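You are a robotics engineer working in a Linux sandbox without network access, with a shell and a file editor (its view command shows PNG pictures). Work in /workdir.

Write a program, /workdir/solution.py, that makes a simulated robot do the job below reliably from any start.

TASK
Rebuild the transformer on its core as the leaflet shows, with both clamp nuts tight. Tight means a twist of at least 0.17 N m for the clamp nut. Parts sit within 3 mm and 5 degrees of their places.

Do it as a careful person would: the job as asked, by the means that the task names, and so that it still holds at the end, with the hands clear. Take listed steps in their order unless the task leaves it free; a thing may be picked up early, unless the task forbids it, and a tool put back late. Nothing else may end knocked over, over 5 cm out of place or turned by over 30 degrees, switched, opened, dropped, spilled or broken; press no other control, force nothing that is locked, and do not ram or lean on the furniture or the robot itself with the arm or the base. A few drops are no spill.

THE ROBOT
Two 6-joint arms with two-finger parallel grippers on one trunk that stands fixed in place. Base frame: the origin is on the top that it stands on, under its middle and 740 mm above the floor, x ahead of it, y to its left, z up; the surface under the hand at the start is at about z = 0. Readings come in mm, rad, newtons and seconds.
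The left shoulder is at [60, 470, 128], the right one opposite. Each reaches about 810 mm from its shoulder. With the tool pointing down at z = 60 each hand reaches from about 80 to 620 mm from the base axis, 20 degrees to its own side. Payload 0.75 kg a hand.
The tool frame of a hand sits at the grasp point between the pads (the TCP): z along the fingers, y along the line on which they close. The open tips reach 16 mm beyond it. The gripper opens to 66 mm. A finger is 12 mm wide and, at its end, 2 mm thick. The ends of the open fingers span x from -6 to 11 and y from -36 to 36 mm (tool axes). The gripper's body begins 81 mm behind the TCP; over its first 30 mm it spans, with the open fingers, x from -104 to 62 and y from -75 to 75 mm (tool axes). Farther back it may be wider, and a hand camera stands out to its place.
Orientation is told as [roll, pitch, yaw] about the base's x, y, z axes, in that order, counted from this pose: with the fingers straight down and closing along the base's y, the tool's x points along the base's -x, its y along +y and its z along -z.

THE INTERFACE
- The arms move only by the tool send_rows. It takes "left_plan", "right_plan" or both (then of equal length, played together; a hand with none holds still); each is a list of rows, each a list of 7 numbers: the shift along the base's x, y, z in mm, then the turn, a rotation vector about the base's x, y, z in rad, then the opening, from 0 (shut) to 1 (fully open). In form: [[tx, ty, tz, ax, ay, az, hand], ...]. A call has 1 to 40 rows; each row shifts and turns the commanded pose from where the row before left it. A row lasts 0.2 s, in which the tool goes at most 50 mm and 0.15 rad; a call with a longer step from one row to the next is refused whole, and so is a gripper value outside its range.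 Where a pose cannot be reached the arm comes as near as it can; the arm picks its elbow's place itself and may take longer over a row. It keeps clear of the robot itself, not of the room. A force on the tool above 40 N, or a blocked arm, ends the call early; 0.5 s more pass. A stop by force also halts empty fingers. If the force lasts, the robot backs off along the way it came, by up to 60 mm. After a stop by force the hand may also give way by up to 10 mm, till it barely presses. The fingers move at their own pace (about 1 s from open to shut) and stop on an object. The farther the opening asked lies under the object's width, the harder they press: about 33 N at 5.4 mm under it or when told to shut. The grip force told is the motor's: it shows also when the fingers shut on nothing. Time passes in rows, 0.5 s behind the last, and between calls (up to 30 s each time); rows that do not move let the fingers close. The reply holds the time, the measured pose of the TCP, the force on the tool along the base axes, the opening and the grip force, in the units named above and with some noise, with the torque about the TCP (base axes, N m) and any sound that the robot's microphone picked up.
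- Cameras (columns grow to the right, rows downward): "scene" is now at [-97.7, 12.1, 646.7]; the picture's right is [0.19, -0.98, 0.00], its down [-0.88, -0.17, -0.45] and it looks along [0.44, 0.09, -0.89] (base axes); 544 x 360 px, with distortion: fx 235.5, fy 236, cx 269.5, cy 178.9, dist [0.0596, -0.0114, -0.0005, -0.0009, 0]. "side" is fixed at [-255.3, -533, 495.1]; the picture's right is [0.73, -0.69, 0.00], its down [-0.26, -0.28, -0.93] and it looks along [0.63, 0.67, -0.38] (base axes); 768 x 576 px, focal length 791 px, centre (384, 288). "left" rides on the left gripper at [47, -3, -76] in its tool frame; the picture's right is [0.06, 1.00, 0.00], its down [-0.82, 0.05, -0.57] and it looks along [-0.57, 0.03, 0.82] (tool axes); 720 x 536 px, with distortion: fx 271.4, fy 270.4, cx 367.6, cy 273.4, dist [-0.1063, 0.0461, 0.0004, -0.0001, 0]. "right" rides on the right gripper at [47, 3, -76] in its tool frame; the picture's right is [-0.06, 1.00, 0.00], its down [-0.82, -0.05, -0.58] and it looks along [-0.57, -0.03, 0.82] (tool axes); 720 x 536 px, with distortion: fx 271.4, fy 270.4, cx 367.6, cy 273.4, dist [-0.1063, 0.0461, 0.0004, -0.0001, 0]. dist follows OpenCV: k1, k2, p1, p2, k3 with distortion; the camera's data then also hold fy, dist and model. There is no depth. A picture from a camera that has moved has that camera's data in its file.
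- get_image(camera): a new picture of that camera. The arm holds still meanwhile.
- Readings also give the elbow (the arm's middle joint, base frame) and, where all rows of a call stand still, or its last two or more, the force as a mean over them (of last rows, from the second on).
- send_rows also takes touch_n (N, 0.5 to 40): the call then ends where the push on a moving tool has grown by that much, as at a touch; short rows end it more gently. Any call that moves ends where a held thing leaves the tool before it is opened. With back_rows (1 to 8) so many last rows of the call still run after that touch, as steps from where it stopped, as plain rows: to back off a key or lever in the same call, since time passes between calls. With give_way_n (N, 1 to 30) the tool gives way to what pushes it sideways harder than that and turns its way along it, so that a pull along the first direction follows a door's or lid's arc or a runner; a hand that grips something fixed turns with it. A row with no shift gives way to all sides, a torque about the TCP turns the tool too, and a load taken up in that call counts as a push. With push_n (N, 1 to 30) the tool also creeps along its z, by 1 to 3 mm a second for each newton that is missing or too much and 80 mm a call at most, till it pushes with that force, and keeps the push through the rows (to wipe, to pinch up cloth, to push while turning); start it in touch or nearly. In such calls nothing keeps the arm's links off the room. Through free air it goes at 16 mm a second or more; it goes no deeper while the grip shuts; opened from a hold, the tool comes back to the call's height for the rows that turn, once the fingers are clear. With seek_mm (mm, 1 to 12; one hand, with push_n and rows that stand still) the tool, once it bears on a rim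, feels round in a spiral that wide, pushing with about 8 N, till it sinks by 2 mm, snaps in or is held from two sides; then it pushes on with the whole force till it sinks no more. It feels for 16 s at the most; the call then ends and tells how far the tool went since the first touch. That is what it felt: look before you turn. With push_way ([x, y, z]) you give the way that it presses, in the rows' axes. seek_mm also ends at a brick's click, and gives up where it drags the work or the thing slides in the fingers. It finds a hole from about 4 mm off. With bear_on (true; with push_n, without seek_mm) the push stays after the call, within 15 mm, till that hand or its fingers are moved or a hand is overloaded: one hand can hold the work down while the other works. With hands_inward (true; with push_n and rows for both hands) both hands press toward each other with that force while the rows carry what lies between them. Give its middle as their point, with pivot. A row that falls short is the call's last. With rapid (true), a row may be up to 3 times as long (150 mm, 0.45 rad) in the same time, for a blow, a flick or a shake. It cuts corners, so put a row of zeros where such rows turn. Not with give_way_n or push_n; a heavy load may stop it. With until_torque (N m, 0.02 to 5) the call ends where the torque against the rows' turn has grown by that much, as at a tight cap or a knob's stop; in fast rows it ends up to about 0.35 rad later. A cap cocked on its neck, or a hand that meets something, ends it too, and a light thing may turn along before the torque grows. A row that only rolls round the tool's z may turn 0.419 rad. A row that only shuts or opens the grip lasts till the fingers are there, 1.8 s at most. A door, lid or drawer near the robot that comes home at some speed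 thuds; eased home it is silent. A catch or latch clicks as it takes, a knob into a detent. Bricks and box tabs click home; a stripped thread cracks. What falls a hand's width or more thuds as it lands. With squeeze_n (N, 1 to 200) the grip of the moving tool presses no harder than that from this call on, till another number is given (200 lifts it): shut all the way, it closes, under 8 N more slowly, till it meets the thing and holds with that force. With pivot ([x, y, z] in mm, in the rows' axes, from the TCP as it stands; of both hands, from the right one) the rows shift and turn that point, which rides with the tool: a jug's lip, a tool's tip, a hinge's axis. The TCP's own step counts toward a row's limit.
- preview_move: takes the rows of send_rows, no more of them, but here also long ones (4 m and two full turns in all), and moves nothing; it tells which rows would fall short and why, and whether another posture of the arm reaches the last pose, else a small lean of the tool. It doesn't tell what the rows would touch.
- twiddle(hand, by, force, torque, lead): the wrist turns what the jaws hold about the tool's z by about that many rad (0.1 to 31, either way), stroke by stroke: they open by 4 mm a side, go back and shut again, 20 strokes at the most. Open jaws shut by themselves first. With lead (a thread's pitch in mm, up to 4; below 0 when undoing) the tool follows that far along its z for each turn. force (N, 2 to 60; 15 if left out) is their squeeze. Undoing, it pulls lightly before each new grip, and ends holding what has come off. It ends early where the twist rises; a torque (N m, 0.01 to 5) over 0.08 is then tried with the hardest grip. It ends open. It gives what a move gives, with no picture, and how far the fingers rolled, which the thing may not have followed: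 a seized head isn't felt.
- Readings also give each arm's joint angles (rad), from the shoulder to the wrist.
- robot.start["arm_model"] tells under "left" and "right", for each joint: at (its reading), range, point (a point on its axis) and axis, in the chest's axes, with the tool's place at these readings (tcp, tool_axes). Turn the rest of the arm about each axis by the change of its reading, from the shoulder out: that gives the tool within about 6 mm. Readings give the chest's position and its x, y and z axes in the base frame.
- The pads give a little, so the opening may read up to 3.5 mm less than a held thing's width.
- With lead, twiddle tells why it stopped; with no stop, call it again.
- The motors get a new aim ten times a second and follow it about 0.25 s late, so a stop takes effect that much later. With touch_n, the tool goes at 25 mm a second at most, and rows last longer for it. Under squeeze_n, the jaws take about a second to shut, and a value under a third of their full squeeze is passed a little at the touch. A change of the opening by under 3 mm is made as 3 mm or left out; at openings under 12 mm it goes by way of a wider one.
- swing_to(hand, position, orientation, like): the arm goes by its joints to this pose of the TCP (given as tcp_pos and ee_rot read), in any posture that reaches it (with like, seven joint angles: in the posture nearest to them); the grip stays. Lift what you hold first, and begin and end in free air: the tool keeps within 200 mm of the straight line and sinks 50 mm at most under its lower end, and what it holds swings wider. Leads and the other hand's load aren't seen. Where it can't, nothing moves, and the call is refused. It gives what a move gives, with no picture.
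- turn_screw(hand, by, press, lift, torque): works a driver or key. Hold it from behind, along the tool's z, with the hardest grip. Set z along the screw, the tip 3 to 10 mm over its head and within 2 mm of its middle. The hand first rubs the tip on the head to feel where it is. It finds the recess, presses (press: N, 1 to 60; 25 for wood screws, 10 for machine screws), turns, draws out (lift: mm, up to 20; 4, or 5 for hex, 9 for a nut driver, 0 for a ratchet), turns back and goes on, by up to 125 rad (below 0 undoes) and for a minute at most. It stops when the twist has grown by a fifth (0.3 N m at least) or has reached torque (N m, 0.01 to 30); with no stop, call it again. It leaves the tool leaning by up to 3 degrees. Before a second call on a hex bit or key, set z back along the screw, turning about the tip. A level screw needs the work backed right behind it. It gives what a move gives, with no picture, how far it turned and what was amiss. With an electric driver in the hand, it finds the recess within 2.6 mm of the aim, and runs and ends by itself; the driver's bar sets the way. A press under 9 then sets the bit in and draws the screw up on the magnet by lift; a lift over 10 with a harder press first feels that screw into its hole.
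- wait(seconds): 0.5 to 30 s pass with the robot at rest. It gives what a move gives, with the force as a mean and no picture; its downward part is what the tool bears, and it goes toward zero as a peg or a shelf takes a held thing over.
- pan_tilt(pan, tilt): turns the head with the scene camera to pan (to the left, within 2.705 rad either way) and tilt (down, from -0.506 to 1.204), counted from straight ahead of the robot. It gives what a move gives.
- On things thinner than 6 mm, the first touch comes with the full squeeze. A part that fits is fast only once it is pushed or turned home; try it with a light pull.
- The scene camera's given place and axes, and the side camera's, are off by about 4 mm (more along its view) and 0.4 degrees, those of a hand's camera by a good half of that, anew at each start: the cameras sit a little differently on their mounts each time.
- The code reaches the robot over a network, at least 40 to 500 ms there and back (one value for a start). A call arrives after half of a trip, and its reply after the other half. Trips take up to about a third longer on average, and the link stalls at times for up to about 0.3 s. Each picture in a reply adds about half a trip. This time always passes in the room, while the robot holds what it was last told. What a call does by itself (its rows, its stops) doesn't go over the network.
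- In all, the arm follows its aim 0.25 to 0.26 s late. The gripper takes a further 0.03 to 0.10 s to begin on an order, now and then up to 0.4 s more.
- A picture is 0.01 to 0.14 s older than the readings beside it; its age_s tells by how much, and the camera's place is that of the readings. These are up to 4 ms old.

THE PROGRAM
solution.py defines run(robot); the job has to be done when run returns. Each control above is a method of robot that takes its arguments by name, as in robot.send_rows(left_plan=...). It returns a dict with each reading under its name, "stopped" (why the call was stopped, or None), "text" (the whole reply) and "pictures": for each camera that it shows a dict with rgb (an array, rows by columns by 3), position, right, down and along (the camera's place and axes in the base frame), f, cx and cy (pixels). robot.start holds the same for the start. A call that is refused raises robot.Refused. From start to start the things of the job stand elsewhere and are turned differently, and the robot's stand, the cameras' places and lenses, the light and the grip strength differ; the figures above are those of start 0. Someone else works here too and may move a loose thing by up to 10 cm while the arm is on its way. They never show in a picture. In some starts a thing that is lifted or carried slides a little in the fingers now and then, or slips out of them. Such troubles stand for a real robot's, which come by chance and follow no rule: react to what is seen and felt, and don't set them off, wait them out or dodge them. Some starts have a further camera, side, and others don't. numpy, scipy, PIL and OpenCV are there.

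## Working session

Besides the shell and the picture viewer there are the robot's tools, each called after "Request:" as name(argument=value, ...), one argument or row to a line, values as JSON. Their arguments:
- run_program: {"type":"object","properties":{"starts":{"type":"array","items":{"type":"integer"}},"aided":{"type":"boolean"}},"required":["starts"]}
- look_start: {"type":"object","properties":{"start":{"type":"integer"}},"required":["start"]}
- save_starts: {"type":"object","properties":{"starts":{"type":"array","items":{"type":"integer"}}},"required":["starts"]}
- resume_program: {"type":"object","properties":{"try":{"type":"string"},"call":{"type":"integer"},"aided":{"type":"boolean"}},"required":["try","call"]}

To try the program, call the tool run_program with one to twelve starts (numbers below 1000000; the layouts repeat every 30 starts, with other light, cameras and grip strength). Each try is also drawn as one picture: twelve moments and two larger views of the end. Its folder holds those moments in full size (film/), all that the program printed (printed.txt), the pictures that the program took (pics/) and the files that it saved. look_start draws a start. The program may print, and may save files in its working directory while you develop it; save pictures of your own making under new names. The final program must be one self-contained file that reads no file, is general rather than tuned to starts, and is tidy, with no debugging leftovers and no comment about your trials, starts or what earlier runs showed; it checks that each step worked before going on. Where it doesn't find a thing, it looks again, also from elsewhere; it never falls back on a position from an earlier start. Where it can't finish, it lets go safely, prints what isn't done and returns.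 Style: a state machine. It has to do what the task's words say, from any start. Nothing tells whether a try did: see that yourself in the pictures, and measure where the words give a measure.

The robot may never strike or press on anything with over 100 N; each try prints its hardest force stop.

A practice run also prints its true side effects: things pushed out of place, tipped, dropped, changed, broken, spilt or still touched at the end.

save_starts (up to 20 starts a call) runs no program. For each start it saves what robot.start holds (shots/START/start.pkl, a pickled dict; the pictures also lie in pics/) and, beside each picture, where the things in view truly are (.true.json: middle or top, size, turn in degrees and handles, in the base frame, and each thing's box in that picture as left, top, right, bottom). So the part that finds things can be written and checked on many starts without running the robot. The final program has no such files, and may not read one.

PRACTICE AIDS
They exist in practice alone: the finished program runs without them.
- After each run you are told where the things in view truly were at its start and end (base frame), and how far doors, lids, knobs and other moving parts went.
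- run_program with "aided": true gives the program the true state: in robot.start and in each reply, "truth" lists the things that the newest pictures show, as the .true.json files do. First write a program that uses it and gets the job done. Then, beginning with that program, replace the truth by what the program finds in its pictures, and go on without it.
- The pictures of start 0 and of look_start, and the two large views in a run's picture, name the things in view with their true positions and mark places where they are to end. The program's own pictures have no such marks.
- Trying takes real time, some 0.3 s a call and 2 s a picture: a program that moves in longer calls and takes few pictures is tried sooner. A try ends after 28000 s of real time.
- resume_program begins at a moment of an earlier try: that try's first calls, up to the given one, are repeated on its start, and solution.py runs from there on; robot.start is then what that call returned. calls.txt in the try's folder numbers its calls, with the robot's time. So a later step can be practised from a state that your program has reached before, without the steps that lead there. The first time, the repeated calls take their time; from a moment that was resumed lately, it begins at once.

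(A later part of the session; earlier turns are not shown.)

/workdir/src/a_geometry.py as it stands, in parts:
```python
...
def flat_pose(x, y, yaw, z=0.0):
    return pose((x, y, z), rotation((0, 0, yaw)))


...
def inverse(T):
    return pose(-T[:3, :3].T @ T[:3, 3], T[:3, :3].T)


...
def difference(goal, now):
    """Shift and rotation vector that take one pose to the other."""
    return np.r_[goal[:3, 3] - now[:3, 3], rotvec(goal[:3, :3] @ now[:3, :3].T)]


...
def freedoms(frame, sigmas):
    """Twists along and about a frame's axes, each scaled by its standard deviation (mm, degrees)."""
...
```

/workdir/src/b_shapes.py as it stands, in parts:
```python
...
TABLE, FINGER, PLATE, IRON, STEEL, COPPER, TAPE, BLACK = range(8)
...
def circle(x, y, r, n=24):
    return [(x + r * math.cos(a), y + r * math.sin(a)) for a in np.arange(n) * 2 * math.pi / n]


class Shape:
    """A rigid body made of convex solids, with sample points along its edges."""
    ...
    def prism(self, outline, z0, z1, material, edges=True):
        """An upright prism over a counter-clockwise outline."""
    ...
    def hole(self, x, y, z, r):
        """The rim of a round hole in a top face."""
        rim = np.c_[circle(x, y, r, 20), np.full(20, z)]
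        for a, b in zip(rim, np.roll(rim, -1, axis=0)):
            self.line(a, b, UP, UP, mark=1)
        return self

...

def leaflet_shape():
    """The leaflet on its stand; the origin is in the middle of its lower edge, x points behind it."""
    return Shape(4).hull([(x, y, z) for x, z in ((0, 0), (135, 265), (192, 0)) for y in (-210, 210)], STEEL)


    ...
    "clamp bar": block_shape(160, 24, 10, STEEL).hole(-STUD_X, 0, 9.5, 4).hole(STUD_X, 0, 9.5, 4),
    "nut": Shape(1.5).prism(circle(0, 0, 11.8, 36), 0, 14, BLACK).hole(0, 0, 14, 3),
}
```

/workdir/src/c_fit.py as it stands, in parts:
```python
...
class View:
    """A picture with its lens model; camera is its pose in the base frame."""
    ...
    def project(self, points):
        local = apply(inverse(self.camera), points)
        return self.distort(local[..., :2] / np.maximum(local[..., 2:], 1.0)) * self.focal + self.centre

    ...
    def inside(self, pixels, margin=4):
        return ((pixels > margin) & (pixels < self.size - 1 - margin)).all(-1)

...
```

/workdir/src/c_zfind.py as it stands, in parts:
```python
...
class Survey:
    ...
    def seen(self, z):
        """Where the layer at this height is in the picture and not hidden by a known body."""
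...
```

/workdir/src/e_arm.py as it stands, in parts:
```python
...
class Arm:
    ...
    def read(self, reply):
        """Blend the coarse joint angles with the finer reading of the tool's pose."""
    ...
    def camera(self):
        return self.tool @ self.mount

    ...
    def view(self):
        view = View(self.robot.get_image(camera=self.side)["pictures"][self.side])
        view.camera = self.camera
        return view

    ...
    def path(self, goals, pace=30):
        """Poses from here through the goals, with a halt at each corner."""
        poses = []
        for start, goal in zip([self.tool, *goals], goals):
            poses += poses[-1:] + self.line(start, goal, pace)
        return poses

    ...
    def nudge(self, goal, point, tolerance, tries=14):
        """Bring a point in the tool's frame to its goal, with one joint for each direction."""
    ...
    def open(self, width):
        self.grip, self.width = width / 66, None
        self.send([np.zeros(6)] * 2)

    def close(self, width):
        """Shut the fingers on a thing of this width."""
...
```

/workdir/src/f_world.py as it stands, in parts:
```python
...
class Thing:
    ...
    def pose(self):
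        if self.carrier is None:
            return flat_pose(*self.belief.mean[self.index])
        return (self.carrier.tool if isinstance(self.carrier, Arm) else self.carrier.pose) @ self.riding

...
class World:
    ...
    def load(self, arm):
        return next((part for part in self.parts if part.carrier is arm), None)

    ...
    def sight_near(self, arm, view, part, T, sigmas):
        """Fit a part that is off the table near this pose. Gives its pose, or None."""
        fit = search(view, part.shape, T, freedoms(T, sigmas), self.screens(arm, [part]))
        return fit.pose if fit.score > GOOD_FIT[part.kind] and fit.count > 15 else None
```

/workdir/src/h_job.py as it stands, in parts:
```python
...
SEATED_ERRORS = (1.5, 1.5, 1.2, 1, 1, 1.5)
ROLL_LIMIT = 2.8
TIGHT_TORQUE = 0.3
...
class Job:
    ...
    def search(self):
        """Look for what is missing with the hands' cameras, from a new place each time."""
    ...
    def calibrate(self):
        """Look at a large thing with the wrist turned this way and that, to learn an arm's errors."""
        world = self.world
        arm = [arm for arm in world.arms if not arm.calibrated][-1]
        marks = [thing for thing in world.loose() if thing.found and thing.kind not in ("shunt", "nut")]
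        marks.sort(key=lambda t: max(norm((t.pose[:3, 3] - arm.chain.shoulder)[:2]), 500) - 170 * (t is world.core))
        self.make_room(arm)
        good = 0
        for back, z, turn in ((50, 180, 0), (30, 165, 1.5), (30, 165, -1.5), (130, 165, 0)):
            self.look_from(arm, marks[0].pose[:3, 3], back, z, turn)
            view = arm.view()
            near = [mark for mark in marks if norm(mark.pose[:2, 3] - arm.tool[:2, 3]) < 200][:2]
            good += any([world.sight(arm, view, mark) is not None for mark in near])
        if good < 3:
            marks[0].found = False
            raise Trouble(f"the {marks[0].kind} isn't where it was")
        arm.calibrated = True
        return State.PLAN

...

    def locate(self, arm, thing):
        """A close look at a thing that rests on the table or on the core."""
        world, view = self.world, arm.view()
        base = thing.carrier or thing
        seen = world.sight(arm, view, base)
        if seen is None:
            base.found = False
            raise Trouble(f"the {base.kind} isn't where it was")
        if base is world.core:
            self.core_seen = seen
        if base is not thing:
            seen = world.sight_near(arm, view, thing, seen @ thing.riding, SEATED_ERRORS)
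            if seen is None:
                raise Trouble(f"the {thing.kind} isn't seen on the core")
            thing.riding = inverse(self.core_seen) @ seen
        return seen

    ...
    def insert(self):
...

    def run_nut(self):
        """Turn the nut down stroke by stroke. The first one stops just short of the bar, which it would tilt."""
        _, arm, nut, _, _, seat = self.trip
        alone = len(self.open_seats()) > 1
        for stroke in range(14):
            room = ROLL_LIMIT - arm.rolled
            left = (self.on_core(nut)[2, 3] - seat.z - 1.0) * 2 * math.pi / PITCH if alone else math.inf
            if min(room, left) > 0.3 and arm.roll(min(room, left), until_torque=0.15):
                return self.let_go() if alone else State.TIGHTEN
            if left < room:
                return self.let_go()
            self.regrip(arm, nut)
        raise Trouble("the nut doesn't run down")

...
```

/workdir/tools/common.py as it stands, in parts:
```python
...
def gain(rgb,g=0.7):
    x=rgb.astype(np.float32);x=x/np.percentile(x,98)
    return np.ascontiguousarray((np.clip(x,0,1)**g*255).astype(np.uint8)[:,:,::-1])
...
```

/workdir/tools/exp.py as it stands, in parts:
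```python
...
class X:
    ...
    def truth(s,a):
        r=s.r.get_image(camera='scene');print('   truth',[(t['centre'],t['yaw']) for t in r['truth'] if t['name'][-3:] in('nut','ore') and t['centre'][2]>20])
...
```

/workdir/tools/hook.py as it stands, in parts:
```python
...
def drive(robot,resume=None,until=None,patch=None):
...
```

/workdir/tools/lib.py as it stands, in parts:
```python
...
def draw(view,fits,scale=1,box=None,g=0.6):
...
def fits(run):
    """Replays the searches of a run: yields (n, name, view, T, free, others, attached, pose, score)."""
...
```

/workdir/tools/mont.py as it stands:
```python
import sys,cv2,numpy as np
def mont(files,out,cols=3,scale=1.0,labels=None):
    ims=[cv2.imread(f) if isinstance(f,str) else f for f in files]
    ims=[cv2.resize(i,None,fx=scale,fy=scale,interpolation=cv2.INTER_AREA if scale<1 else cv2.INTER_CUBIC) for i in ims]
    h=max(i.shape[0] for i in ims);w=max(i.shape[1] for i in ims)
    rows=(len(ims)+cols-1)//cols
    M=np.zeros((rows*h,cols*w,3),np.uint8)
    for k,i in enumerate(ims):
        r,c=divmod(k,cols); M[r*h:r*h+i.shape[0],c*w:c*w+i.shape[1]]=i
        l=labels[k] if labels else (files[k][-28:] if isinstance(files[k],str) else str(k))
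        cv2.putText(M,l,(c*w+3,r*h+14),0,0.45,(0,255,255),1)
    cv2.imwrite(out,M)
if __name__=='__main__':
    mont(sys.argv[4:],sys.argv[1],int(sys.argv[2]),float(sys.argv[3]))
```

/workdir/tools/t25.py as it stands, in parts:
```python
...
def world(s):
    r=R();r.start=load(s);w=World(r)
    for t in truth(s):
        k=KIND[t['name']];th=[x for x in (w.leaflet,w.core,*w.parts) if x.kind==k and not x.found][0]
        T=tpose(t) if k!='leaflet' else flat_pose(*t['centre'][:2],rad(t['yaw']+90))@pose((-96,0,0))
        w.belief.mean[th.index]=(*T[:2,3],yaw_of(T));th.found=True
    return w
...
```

View /workdir/view/m1.png

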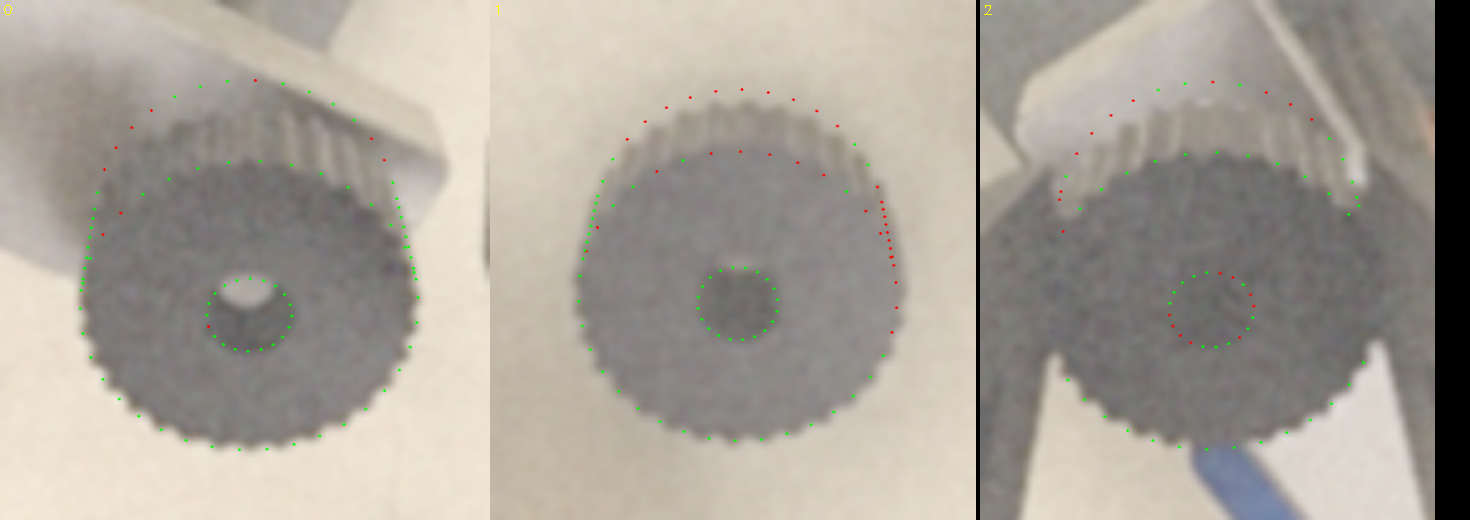

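```bash
cd /workdir && cat > tools/t27.py <<'EOF'
from lib import *
c=[]
for s in range(42):
    try:st=load(s)
    except: continue
    for cam,p in st['pictures'].items():
        v=View(p)
        for t in truth(s):
            if t['name']=='clamp nut':
                X=np.array(t['centre']);d=X-v.camera[:3,3];px=v.project(X)
                if v.inside(px,30) and d@v.camera[:3,2]>0:
                    el=np.degrees(np.arcsin(-d[2]/norm(d)))
                    c.append((v.focal[0]/norm(d),el,s,cam,px))
c=[x for x in c if x[1]<38]
c.sort(key=lambda x:-x[0])
ims=[]
for sc,el,s,cam,px in c[:12]:
    im=gain(load(s)['pictures'][cam]['rgb'],0.5);r=int(22*sc);x,y=px.astype(int)
    ims.append(cv2.resize(im[max(0,y-r):y+r,max(0,x-r):x+r],(320,320),interpolation=cv2.INTER_CUBIC));print(sc,el,s,cam)
mont(ims,'view/m1.png',4,1)
EOF
cd /workdir && PYTHONPATH=tools python tools/t27.py; ls runs/018_start23 runs/018_start23/film
```

```text
runs/018_start23:
calls.txt
ck290_INSERT.pkl
ck295_RUN_NUT.pkl
ck362_RECOVER.pkl
film
film.png
fits.pkl
log.pkl
pics
printed.txt
solution.py
v001_nut.jpg
v002_nut.jpg
v003_nut.jpg
v004_nut.jpg
v005_nut.jpg
v006_nut.jpg
v007_nut.jpg

runs/018_start23/film:
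00_0s.png
01_35s.png
02_63s.png
03_87s.png
04_115s.png
05_148s.png
06_174s.png
07_217s.png
08_270s.png
09_336s.png
10_414s.png
11_508s.pngTraceback (most recent call last):
  File "/workdir/tools/t27.py", line 1, in <module>
    from lib import *
  File "/workdir/tools/lib.py", line 3, in <module>
    from common import *
  File "/workdir/tools/common.py", line 1, in <module>
    import json,pickle,glob,numpy as np,cv2
ModuleNotFoundError: No module named 'cv2'
```

View /workdir/view/m1.png

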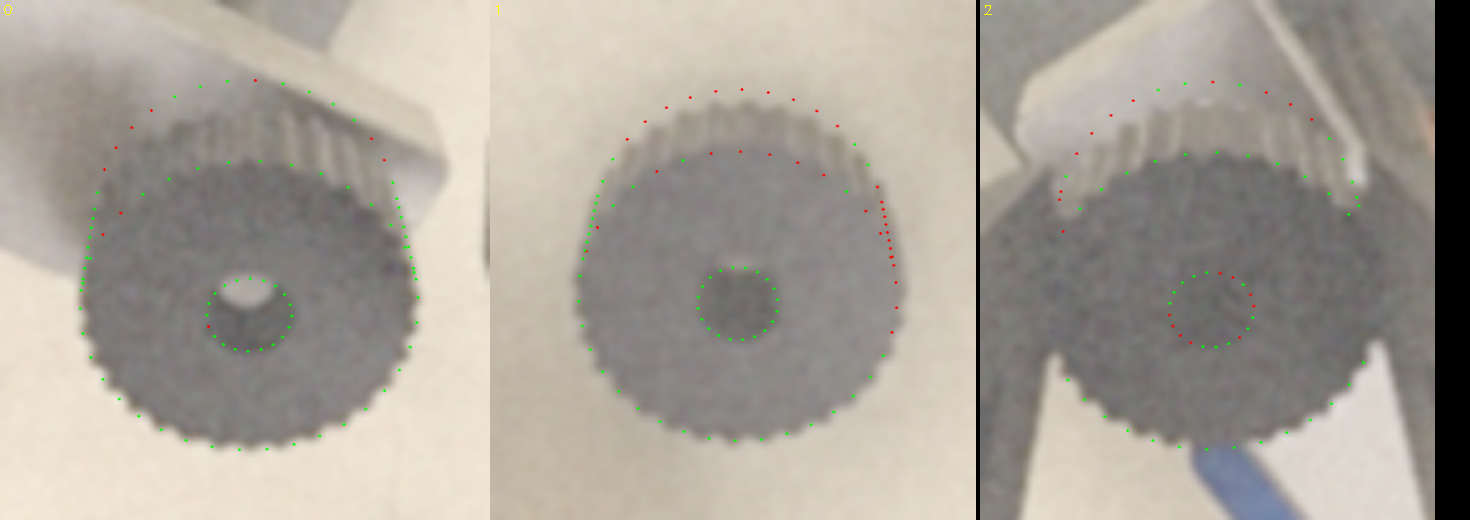

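```bash
cd /workdir && python tools/t27.py
```

```text
1.2880629143121929 30.0466773143293 27 side
1.1140131205099149 32.15191452418274 8 side
1.1105399534673763 32.370295043097606 19 side
1.0961482891712873 29.39552263685827 16 side
1.0490919042634352 26.167406068284897 5 side
1.0306165879558788 36.000250243338535 22 side
1.0287746702064986 29.43575756904581 8 side
0.9904259109195418 32.28607743424291 23 side
0.9856171381949086 28.289560233358028 21 side
0.9474574355964875 27.102189089791953 21 side
0.945679747382965 31.193606505873337 10 side
0.9442385291539575 35.622169540985304 0 side
```

View /workdir/view/m1.png

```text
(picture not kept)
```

```bash
cd /workdir && cat > tools/t28.py <<'EOF'
from lib import *
np.set_printoptions(suppress=True,precision=2,linewidth=200)
def nut(r,z0,rh=3,rc=7.5):
    return Shape(1.5).prism(circle(0,0,r,36),z0,14,BLACK).prism(circle(0,0,rc,16),0,z0,BLACK,edges=False).hole(0,0,14,rh)
D=[]
for run in('018_start23','016_start23'):
  for n,name,v,T,free,o,a,P,sc in fits(run):
    if name=='nut': D.append((run,n,v,T,free,o,P))
for r,z0,rh in((11.8,0.1,3),(11.8,3,3),(11.8,4,3),(12,4,3),(12.2,4,3),(12,5,3),(12,3,3),(12,4,3.2),(12,4,2.8)):
    S=nut(r,z0,rh);out=[]
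    for run,n,v,T,free,o,P in D:
        f=Fit(v,S,P,freedoms(P,(3,3,3,0,0,0)),o,spans=(5,3,2.5))
        out.append((f.score,*(f.pose-P)[:3,3]))
    out=np.array(out);print(r,z0,rh,'018',out[:7].mean(0),'016',out[7:].mean(0))
    if (r,z0,rh)==(12,4,3):print([d[1] for d in D]);print(out.T)
EOF
python tools/t28.py; grep -n "nut" runs/016_start23/printed.txt | head -60
```

```text
11.8 0.1 3 018 [0.75 0.03 0.03 0.06] 016 [ 0.67 -0.1  -0.15  0.69]
11.8 3 3 018 [0.75 0.03 0.03 0.07] 016 [ 0.68 -0.1  -0.14  0.67]
11.8 4 3 018 [ 0.76  0.   -0.01  0.01] 016 [ 0.7  -0.12 -0.17  0.71]
12 4 3 018 [ 0.74 -0.55 -0.54 -1.22] 016 [ 0.71 -0.2  -0.03 -0.15]
[1, 2, 3, 4, 5, 6, 7, 85, 86, 88, 90, 92, 93, 94, 95, 96, 97, 98, 99]
[[ 0.74  0.75  0.74  0.76  0.74  0.73  0.75  0.68  0.76  0.62  0.61  0.62  0.75  0.75  0.75  0.78  0.74  0.73  0.76]
 [-0.46 -0.54 -0.53 -0.58 -0.61 -0.56 -0.57 -0.56 -0.54  0.12  0.13  0.11  1.52 -0.33 -0.56 -0.54 -0.58 -0.6  -0.57]
 [-0.43 -0.53 -0.57 -0.57 -0.61 -0.53 -0.55 -0.73 -0.53  0.27  0.45  0.55  2.74 -0.3  -0.59 -0.52 -0.57 -0.59 -0.57]
 [-0.93 -1.25 -1.15 -1.28 -1.4  -1.25 -1.26  1.95  1.39 -0.61 -0.88 -1.07  4.27 -0.62 -1.29 -1.16 -1.25 -1.26 -1.3 ]]
12.2 4 3 018 [ 0.73 -1.08 -1.05 -2.4 ] 016 [ 0.7  -0.43 -0.12 -1.35]
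12 5 3 018 [ 0.75 -0.53 -0.52 -1.18] 016 [ 0.72 -0.22 -0.07 -0.05]
12 3 3 018 [ 0.73 -0.52 -0.51 -1.17] 016 [ 0.68 -0.28 -0.17 -0.44]
12 4 3.2 018 [ 0.78 -0.59 -0.57 -1.32] 016 [ 0.74 -0.22 -0.05 -0.24]
12 4 2.8 018 [ 0.67 -0.52 -0.5  -1.17] 016 [ 0.64 -0.35 -0.27 -0.49]
295:== TAKE call 270 327s ('right', 'nut', array([ 280., -189.]), 'lean 0', 'seat', '0.0')
298:    v085 c273 nut s0.56 n65 chi0 [ 1.2  0.   0.1  0.  -0.  -0. ]
300:    v086 c275 nut s0.54 n74 chi0 [-0.1 -0.1  0.2  0.  -0.   0.1]
308:    v088 c281 nut s0.55 n55 chi1 [ 0.  -0.5 -0.2  0.8 -1.3  0. ]
312:    v090 c283 nut s0.56 n54 chi0 [-0.1 -0.1  0.4  0.2 -0.4  0. ]
317:    v092 c286 nut s0.60 n54 chi0 [ 0.2 -0.2  0.2  0.   0.3 -0. ]
332:    v093 c303 nut s0.43 n80 chi4 [-0.9 -1.9  3.6  0.   0.   0. ]
337:    v094 c314 nut s0.74 n80 chi5 [0.6 2.3 3.7 0.  0.  0. ]
342:    v095 c325 nut s0.75 n79 chi0 [ 0.  -0.4 -0.2  0.   0.   0. ]
347:    v096 c340 nut s0.77 n79 chi0 [ 0.2 -0.1  0.5  0.   0.   0. ]
352:    v097 c348 nut s0.74 n80 chi0 [-0.1  0.3  0.7  0.   0.   0. ]
357:    v098 c356 nut s0.75 n80 chi0 [-0.1 -0.   0.5  0.   0.   0. ]
362:    v099 c364 nut s0.77 n79 chi0 [ 0.1 -0.2 -0.1  0.   0.   0. ]
```

```bash
cd /workdir && cat > tools/t28.py <<'EOF'
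from lib import *
np.set_printoptions(suppress=True,precision=2,linewidth=200)
def nut(r,z0=4,rh=3.2,rc=7.5):
    return Shape(1.5).prism(circle(0,0,r,36),z0,14,BLACK).prism(circle(0,0,rc,16),0,z0,BLACK,edges=False).hole(0,0,14,rh)
ims=[]
for run in('018_start23',):
  for n,name,v,T,free,o,a,P,sc in fits(run):
    if name!='nut':continue
    C=[P_ for s,P_ in o if s is SHAPES['core']][0]
    riders=[(s,inverse(C)@P_) for s,P_ in o[1:] if s is not SHAPES['core'] and norm(P_[:2,3]-C[:2,3])<60]
    fc=search(v,SHAPES['core'],C,freedoms(C,(3,3,3,1,1,1)),[o[0],(nut(12),P)],riders)
    B=fc.pose@flat_pose(0,0,0,86.7)
    fb=search(v,SHAPES['clamp bar'],B,freedoms(B,(1,1,1,.3,.3,.5)),[o[0],(nut(12),P)])
    tz=[t['centre'][2] for t in v.reply['truth'] if 'nut' in t['name'] and t['centre'][2]>50]
    print(n,'core %.2f n%d'%(fc.score,fc.count),(difference(fc.pose,C)*[1,1,1,57,57,57]),'bar %.2f'%fb.score,(inverse(fc.pose)@fb.pose)[:3,3],tz)
    for r in(11.8,12,12.2):
        f=Fit(v,nut(r),P,freedoms(P,(3,3,3,0,0,0)),o,spans=(5,3,2.5))
        print('    ',r,'%.2f'%f.score,(inverse(fc.pose)@f.pose)[:3,3])
    if n in(1,7):ims.append(draw(v,[fc,fb,f],1))
mont(ims,'view/m1.png',2,1)
EOF
python tools/t28.py
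```

```text
1 core 0.74 n176 [ 0.23 -0.19 -0.06 -0.07 -0.08  0.03] bar 0.80 [-0.33  0.18 85.23] [109.0]
     11.8 0.78 [-66.78  -1.69 105.38]
     12 0.79 [-67.15  -1.04 104.25]
     12.2 0.78 [-67.52  -0.38 103.11]
2 core 0.78 n177 [ 0.02 -0.19 -0.09 -0.09 -0.07 -0.03] bar 0.81 [-0.05  0.04 85.51] [109.0]
     11.8 0.80 [-66.73  -1.86 105.08]
     12 0.79 [-67.11  -1.19 103.82]
     12.2 0.78 [-67.47  -0.58 102.64]
3 core 0.76 n186 [ 0.15 -0.14 -0.02 -0.1  -0.08 -0.09] bar 0.80 [-0.15  0.09 85.34] [108.0]
     11.8 0.79 [-66.81  -1.72 103.66]
     12 0.79 [-67.19  -1.09 102.54]
     12.2 0.79 [-67.6   -0.45 101.39]
4 core 0.78 n180 [ 0.83 -0.46  0.09 -0.13 -0.08  0.54] bar 0.81 [-0.18  0.08 85.44] [107.0]
     11.8 0.80 [-66.8   -1.74 102.95]
     12 0.80 [-67.16  -1.11 101.76]
     12.2 0.79 [-67.52  -0.45 100.54]
5 core 0.78 n175 [ 0.89 -0.07  0.   -0.09 -0.1   0.63] bar 0.81 [-0.29 -0.01 85.47] [106.0]
     11.8 0.74 [-66.96  -1.66 101.91]
     12 0.75 [-67.34  -1.01 100.67]
     12.2 0.77 [-67.68  -0.41  99.52]
6 core 0.79 n184 [ 1.52 -0.23 -0.06 -0.05 -0.09  1.  ] bar 0.81 [-0.36  0.11 85.55] [105.0]
     11.8 0.77 [-66.82  -1.76 101.35]
     12 0.77 [-67.17  -1.12 100.13]
     12.2 0.78 [-67.5   -0.52  98.96]
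7 core 0.78 n188 [ 1.53 -0.08 -0.14 -0.17 -0.2   1.04] bar 0.81 [-0.29 -0.01 85.35] [104.0]
     11.8 0.79 [-67.11  -2.02 100.23]
     12 0.80 [-67.47  -1.36  99.  ]
     12.2 0.79 [-67.82  -0.71  97.8 ]
```

View /workdir/view/m1.png

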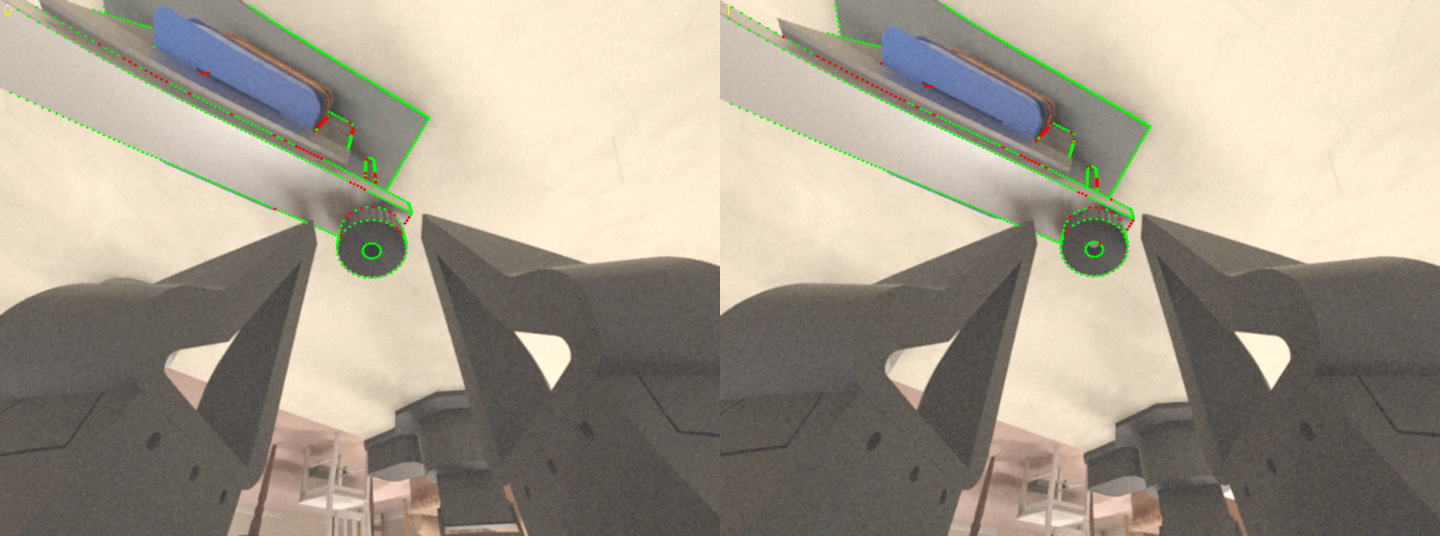

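```bash
cd /workdir && python - <<'EOF'
import re
p='src/b_shapes.py';s=open(p).read()
s=s.replace('''    "nut": Shape(1.5).prism(circle(0, 0, 11.8, 36), 0, 14, BLACK).hole(0, 0, 14, 3),
''','''    "nut": nut_shape(),
''')
s=s.replace('''def leaflet_shape():''','''def nut_shape():
    """A knurled wheel on a narrower collar."""
    shape = Shape(1.5).prism(circle(0, 0, 12.33, 36), 4, 14, BLACK).hole(0, 0, 14, 3.3)
    return shape.prism(circle(0, 0, 7.5, 16), 0, 4, BLACK, edges=False)


def leaflet_shape():''')
open(p,'w').write(s)
p='src/h_job.py';s=open(p).read()
a=s.index("        view = arm.view()\n        seen = self.world.sight_near(arm, view, nut");b=s.index("    def run_nut")
s=s[:a]+'''        seen = self.locate(arm, nut, ON_STUD_ERRORS)
        arm.nudge(pose(seen[:3, 3] + (TIP + 3) * UP, DOWN), (0, 0, 0), 0.5)
        arm.close(self.trip.grasp.width)
        nut.carrier, nut.riding = arm, inverse(arm.tool) @ seen

'''+s[b:]
s=s.replace("def locate(self, arm, thing):","def locate(self, arm, thing, errors=SEATED_ERRORS):").replace("seen @ thing.riding, SEATED_ERRORS)","seen @ thing.riding, errors)")
s=s.replace("ROLL_LIMIT = 2.8","ON_STUD_ERRORS = (0.5, 0.5, 3, 0, 0, 0)\nROLL_LIMIT = 2.8")
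open(p,'w').write(s)
EOF
cat > solution.py <<'EOF'
import sys; sys.path.insert(0,'/workdir/tools')
from hook import *
def run(robot):
    drive(robot,resume='016_start23/ck279_ALIGN')
EOF
sed -n 290,330p runs/016_start23/printed.txt
```

```text
== CHECK call 269 325s 
    v083 c270 core s0.72 n236 chi0 [ 0.2 -0.  -0.   0.  -0.  -0. ]
    v084 c270 clamp bar s0.85 n242 chi2 [ 0.9 -1.  -1.1 -0.5 -0.   0.1]
clamp bar: [-1.2 -0.7 -1.1] mm, [0.1 0.4 0.1] degrees from its seat
== PLAN call 270 327s 
== TAKE call 270 327s ('right', 'nut', array([ 280., -189.]), 'lean 0', 'seat', '0.0')
    move [280 451 230] err [ 4.7 -0.4  1.7 -0.  -0.5  0.1] F [ 1  0 -5] 
    move [ 280 -189   82] err [-0.6 -3.1 -2.  -0.5  0.1  0.2] F [-4 -5  1] 
    v085 c273 nut s0.56 n65 chi0 [ 1.2  0.   0.1  0.  -0.  -0. ]
    move [ 281 -189   42] err [ 1.9 -0.2  1.6  0.1 -0.3  0.2] F [0 0 3] 
    v086 c275 nut s0.54 n74 chi0 [-0.1 -0.1  0.2  0.  -0.   0.1]
    move [ 281 -189   36] err [-0.7 -0.8  0.9  0.   0.1 -0.3] F [0 0 3] 
    move [ 281 -189   24] err [-0.8  0.6 -0.3 -0.1  0.1  0.3] F [0 1 3] 
    nudge True 1 calls [-0.59  0.1  -0.83] [-0.1  0.   0.4]
    closed 23.1 22.4
== ALIGN call 279 337s 
    move [278 -83 153] err [ 0.7  0.5 -0.2 -0.   0.1 -0.2] F [-1 -4  0] 
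    v087 c281 core s0.76 n193 chi0 [ 0.2 -0.1  0.1 -0.  -0.   0. ]
    v088 c281 nut s0.55 n55 chi1 [ 0.  -0.5 -0.2  0.8 -1.3  0. ]
    part vs seat [-0.7  0.9 35.2 -1.6 -0.5  0.2]
    move [279 -82 141] err [-0.3 -0.5 -0.9 -0.1  0.2  0.2] F [-5 -7 -2] 
    v089 c283 core s0.75 n180 chi1 [-0.3 -0.5 -0.1 -0.1  0.   0. ]
    v090 c283 nut s0.56 n54 chi0 [-0.1 -0.1  0.4  0.2 -0.4  0. ]
    part vs seat [ 0.5 -0.8 24.7 -0.7 -0.2 -0.2]
    move [279 -82 133] err [-0.7  0.4 -0.4  0.3 -0.1  0.1] F [0 0 3] 
    nudge True 1 calls [ 0.01  0.13 -1.  ] [ 0.3 -0.3 -0.3]
    v091 c286 core s0.77 n167 chi0 [-0.2  0.   0.   0.   0.   0. ]
    v092 c286 nut s0.60 n54 chi0 [ 0.2 -0.2  0.2  0.   0.3 -0. ]
    part vs seat [-0.6 -0.1 13.9  0.7  0.2  0.3]
    nudge True 4 calls [-0.23  0.12 -0.39] [ 0.2 -0.4 -0.1]
== INSERT call 290 354s 
    dip 2.2 [ 0.1  0.5 11.   0.8  0.2  0.1] F [-4 -5  0]
    dip 0.1 [ 0.2  0.5 10.9  0.8  0.2  0.1] F [ 0 -1  3]
    dip 2.7 [-0.5  0.2  8.2  0.9  0.5  0.1] F [-4 -6  1]
    dip 0.1 [-0.5  0.2  8.1  0.9  0.5  0. ] F [0 0 8]
    dip 0.0 [-0.5  0.2  8.1  0.9  0.5  0.1] F [-1 -2  8]
    dip 0.8 [-0.2  0.2  7.3  1.2  0.8  0. ] F [-3 -5 10]
    dip 0.3 [-0.1  0.2  7.   1.1  0.7  0. ] F [-2 -3 14]
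    dip 3.5 [ 0.3 -0.1  3.6  1.4  1.   0.1] F [-2 -4 12]
== RUN_NUT call 298 368s 
    roll [2.97] {'until_torque': 0.1} False at 2.80 [278.2 -83.7 116.2] F [-3 -8 10] T [-0.01, 0.01, 0.02] op 23.1 
```

Request:
resume_program(
  try="016_start23",
  call=279,
  aided=true,
)

```text
start 23: the program ran to its end; ended at 779 s after 274 calls; force stops 0; side effects: none; picture: runs/019_start23/film.png
truly, at the start (base frame, mm): transformer core middle [264.0, -16.0, 53.0], turned 104.0 degrees; bare winding middle [302.0, 304.0, 10.0], turned -35.0 degrees; taped winding middle [390.0, -182.0, 10.0], turned -149.0 degrees; iron yoke middle [331.0, 158.0, 8.0], turned -136.0 degrees; clamp bar middle [421.0, 69.0, 5.0], turned -81.0 degrees; small iron shunt middle [420.0, -94.0, 5.0], turned 91.0 degrees; small iron shunt middle [304.0, -286.0, 5.0], turned -113.0 degrees; clamp nut middle [523.0, 214.0, 7.0], turned 136.0 degrees; clamp nut middle [283.0, -188.0, 7.0], turned -140.0 degrees; leaflet middle [625.0, -62.0, 133.0], turned -91.0 degrees
truly, at the end (base frame, mm): transformer core middle [264.0, -16.0, 53.0], turned 103.0 degrees; bare winding middle [264.0, -16.0, 33.0], turned -77.0 degrees; taped winding middle [265.0, -15.0, 61.0], turned -77.0 degrees; iron yoke middle [265.0, -17.0, 79.0], turned -77.0 degrees; clamp bar middle [265.0, -16.0, 92.0], turned -77.0 degrees; small iron shunt middle [259.0, 8.0, 47.0], turned 103.0 degrees; small iron shunt middle [270.0, -38.0, 47.0], turned -77.0 degrees; clamp nut middle [248.0, 50.0, 104.0], turned -13.0 degrees; clamp nut middle [280.0, -82.0, 104.0], turned -62.0 degrees
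[('ore', 53.0, 103.0, 0), ('bar', 92.0, -77.0, 0), ('nut', 104.0, -13.0, 0), ('nut', 104.0, -41.0, 0)] op 23.1 
    roll [0.04] {} False at -0.32 [278.1 -83.9 118.3] F [-4 -8  2] tw 0.21 lead 0.038 [('ore', 53.0, 103.0, 0), ('bar', 92.0, -77.0, 0), ('nut', 104.0, -13.0, 0), ('nut', 104.0, -43.0, 0)] op 23.1 
    roll [0.04] {} False at -0.29 [278.1 -83.9 118.3] F [-5 -7  0] tw 0.20 lead 0.045 [('ore', 53.0, 103.0, 0), ('bar', 92.0, -77.0, 0), ('nut', 104.0, -13.0, 0), ('nut', 104.0, -45.0, 0)] op 23.1 
    roll [0.04] {} False at -0.25 [278.  -83.9 118.3] F [-4 -7  0] tw 0.21 lead 0.044 [('ore', 53.0, 103.0, 0), ('bar', 92.0, -77.0, 0), ('nut', 104.0, -13.0, 0), ('nut', 104.0, -48.0, 0)] op 23.1 
    roll [0.04] {} False at -0.21 [278.  -83.9 118.3] F [-2 -3  2] tw 0.19 lead 0.045 [('ore', 53.0, 103.0, 0), ('bar', 92.0, -77.0, 0), ('nut', 104.0, -13.0, 0), ('nut', 104.0, -50.0, 0)] op 23.1 
    roll [0.04] {} False at -0.17 [277.9 -83.9 118.3] F [1 0 3] tw 0.20 lead 0.043 [('ore', 53.0, 103.0, 0), ('bar', 92.0, -77.0, 0), ('nut', 104.0, -13.0, 0), ('nut', 104.0, -52.0, 0)] op 23.1 
    roll [0.04] {} False at -0.12 [277.8 -84.  118.3] F [2 2 7] tw 0.14 lead 0.037 [('ore', 53.0, 103.0, 0), ('bar', 92.0, -77.0, 0), ('nut', 104.0, -13.0, 0), ('nut', 104.0, -55.0, 0)] op 23.1 
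    roll [0.04] {} False at -0.09 [277.8 -83.9 118.3] F [ 0 -1  4] tw 0.20 lead 0.044 [('ore', 53.0, 103.0, 0), ('bar', 92.0, -77.0, 0), ('nut', 104.0, -13.0, 0), ('nut', 104.0, -56.0, 0)] op 23.1 
    roll [0.04] {} False at -0.05 [277.7 -84.  118.3] F [1 0 3] tw 0.23 lead 0.042 [('ore', 53.0, 103.0, 0), ('bar', 92.0, -77.0, 0), ('nut', 104.0, -13.0, 0), ('nut', 104.0, -59.0, 0)] op 23.1 
    roll [0.04] {} False at -0.00 [277.7 -84.  118.4] F [-3 -8  0] tw 0.22 lead 0.040 [('ore', 53.0, 103.0, 0), ('bar', 92.0, -77.0, 0), ('nut', 104.0, -13.0, 0), ('nut', 104.0, -61.0, 0)] op 23.1 
    roll [0.04] {} False at 0.03 [277.6 -84.1 118.4] F [ -4 -10   0] tw 0.20 lead 0.044 [('ore', 53.0, 103.0, 0), ('bar', 92.0, -77.0, 0), ('nut', 104.0, -13.0, 0), ('nut', 104.0, -62.0, 0)] op 23.1 
    move [278 -83 159] err [-0.1 -0.6  3.6  0.5 -0.3  0.2] F [ 1  2 -5] 
== CHECK call 551 766s 
    v053 c552 core s0.76 n178 chi0 [-0.3 -0.1 -0.1 -0.   0.   0. ]
    v054 c552 nut s0.83 n67 chi0 [-0.1  0.2 -0.2  0.  -0.   0. ]
nut: [ 0.2  0.  -0.2] mm, [-0. -0.  0.] degrees from its seat
== PLAN call 552 767s 
== FINISH call 552 767s 
    move [ 280 -451  230] err [ 5.   3.8  0.7  0.  -0.  -0.2] F [ 1  0 -4]
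```

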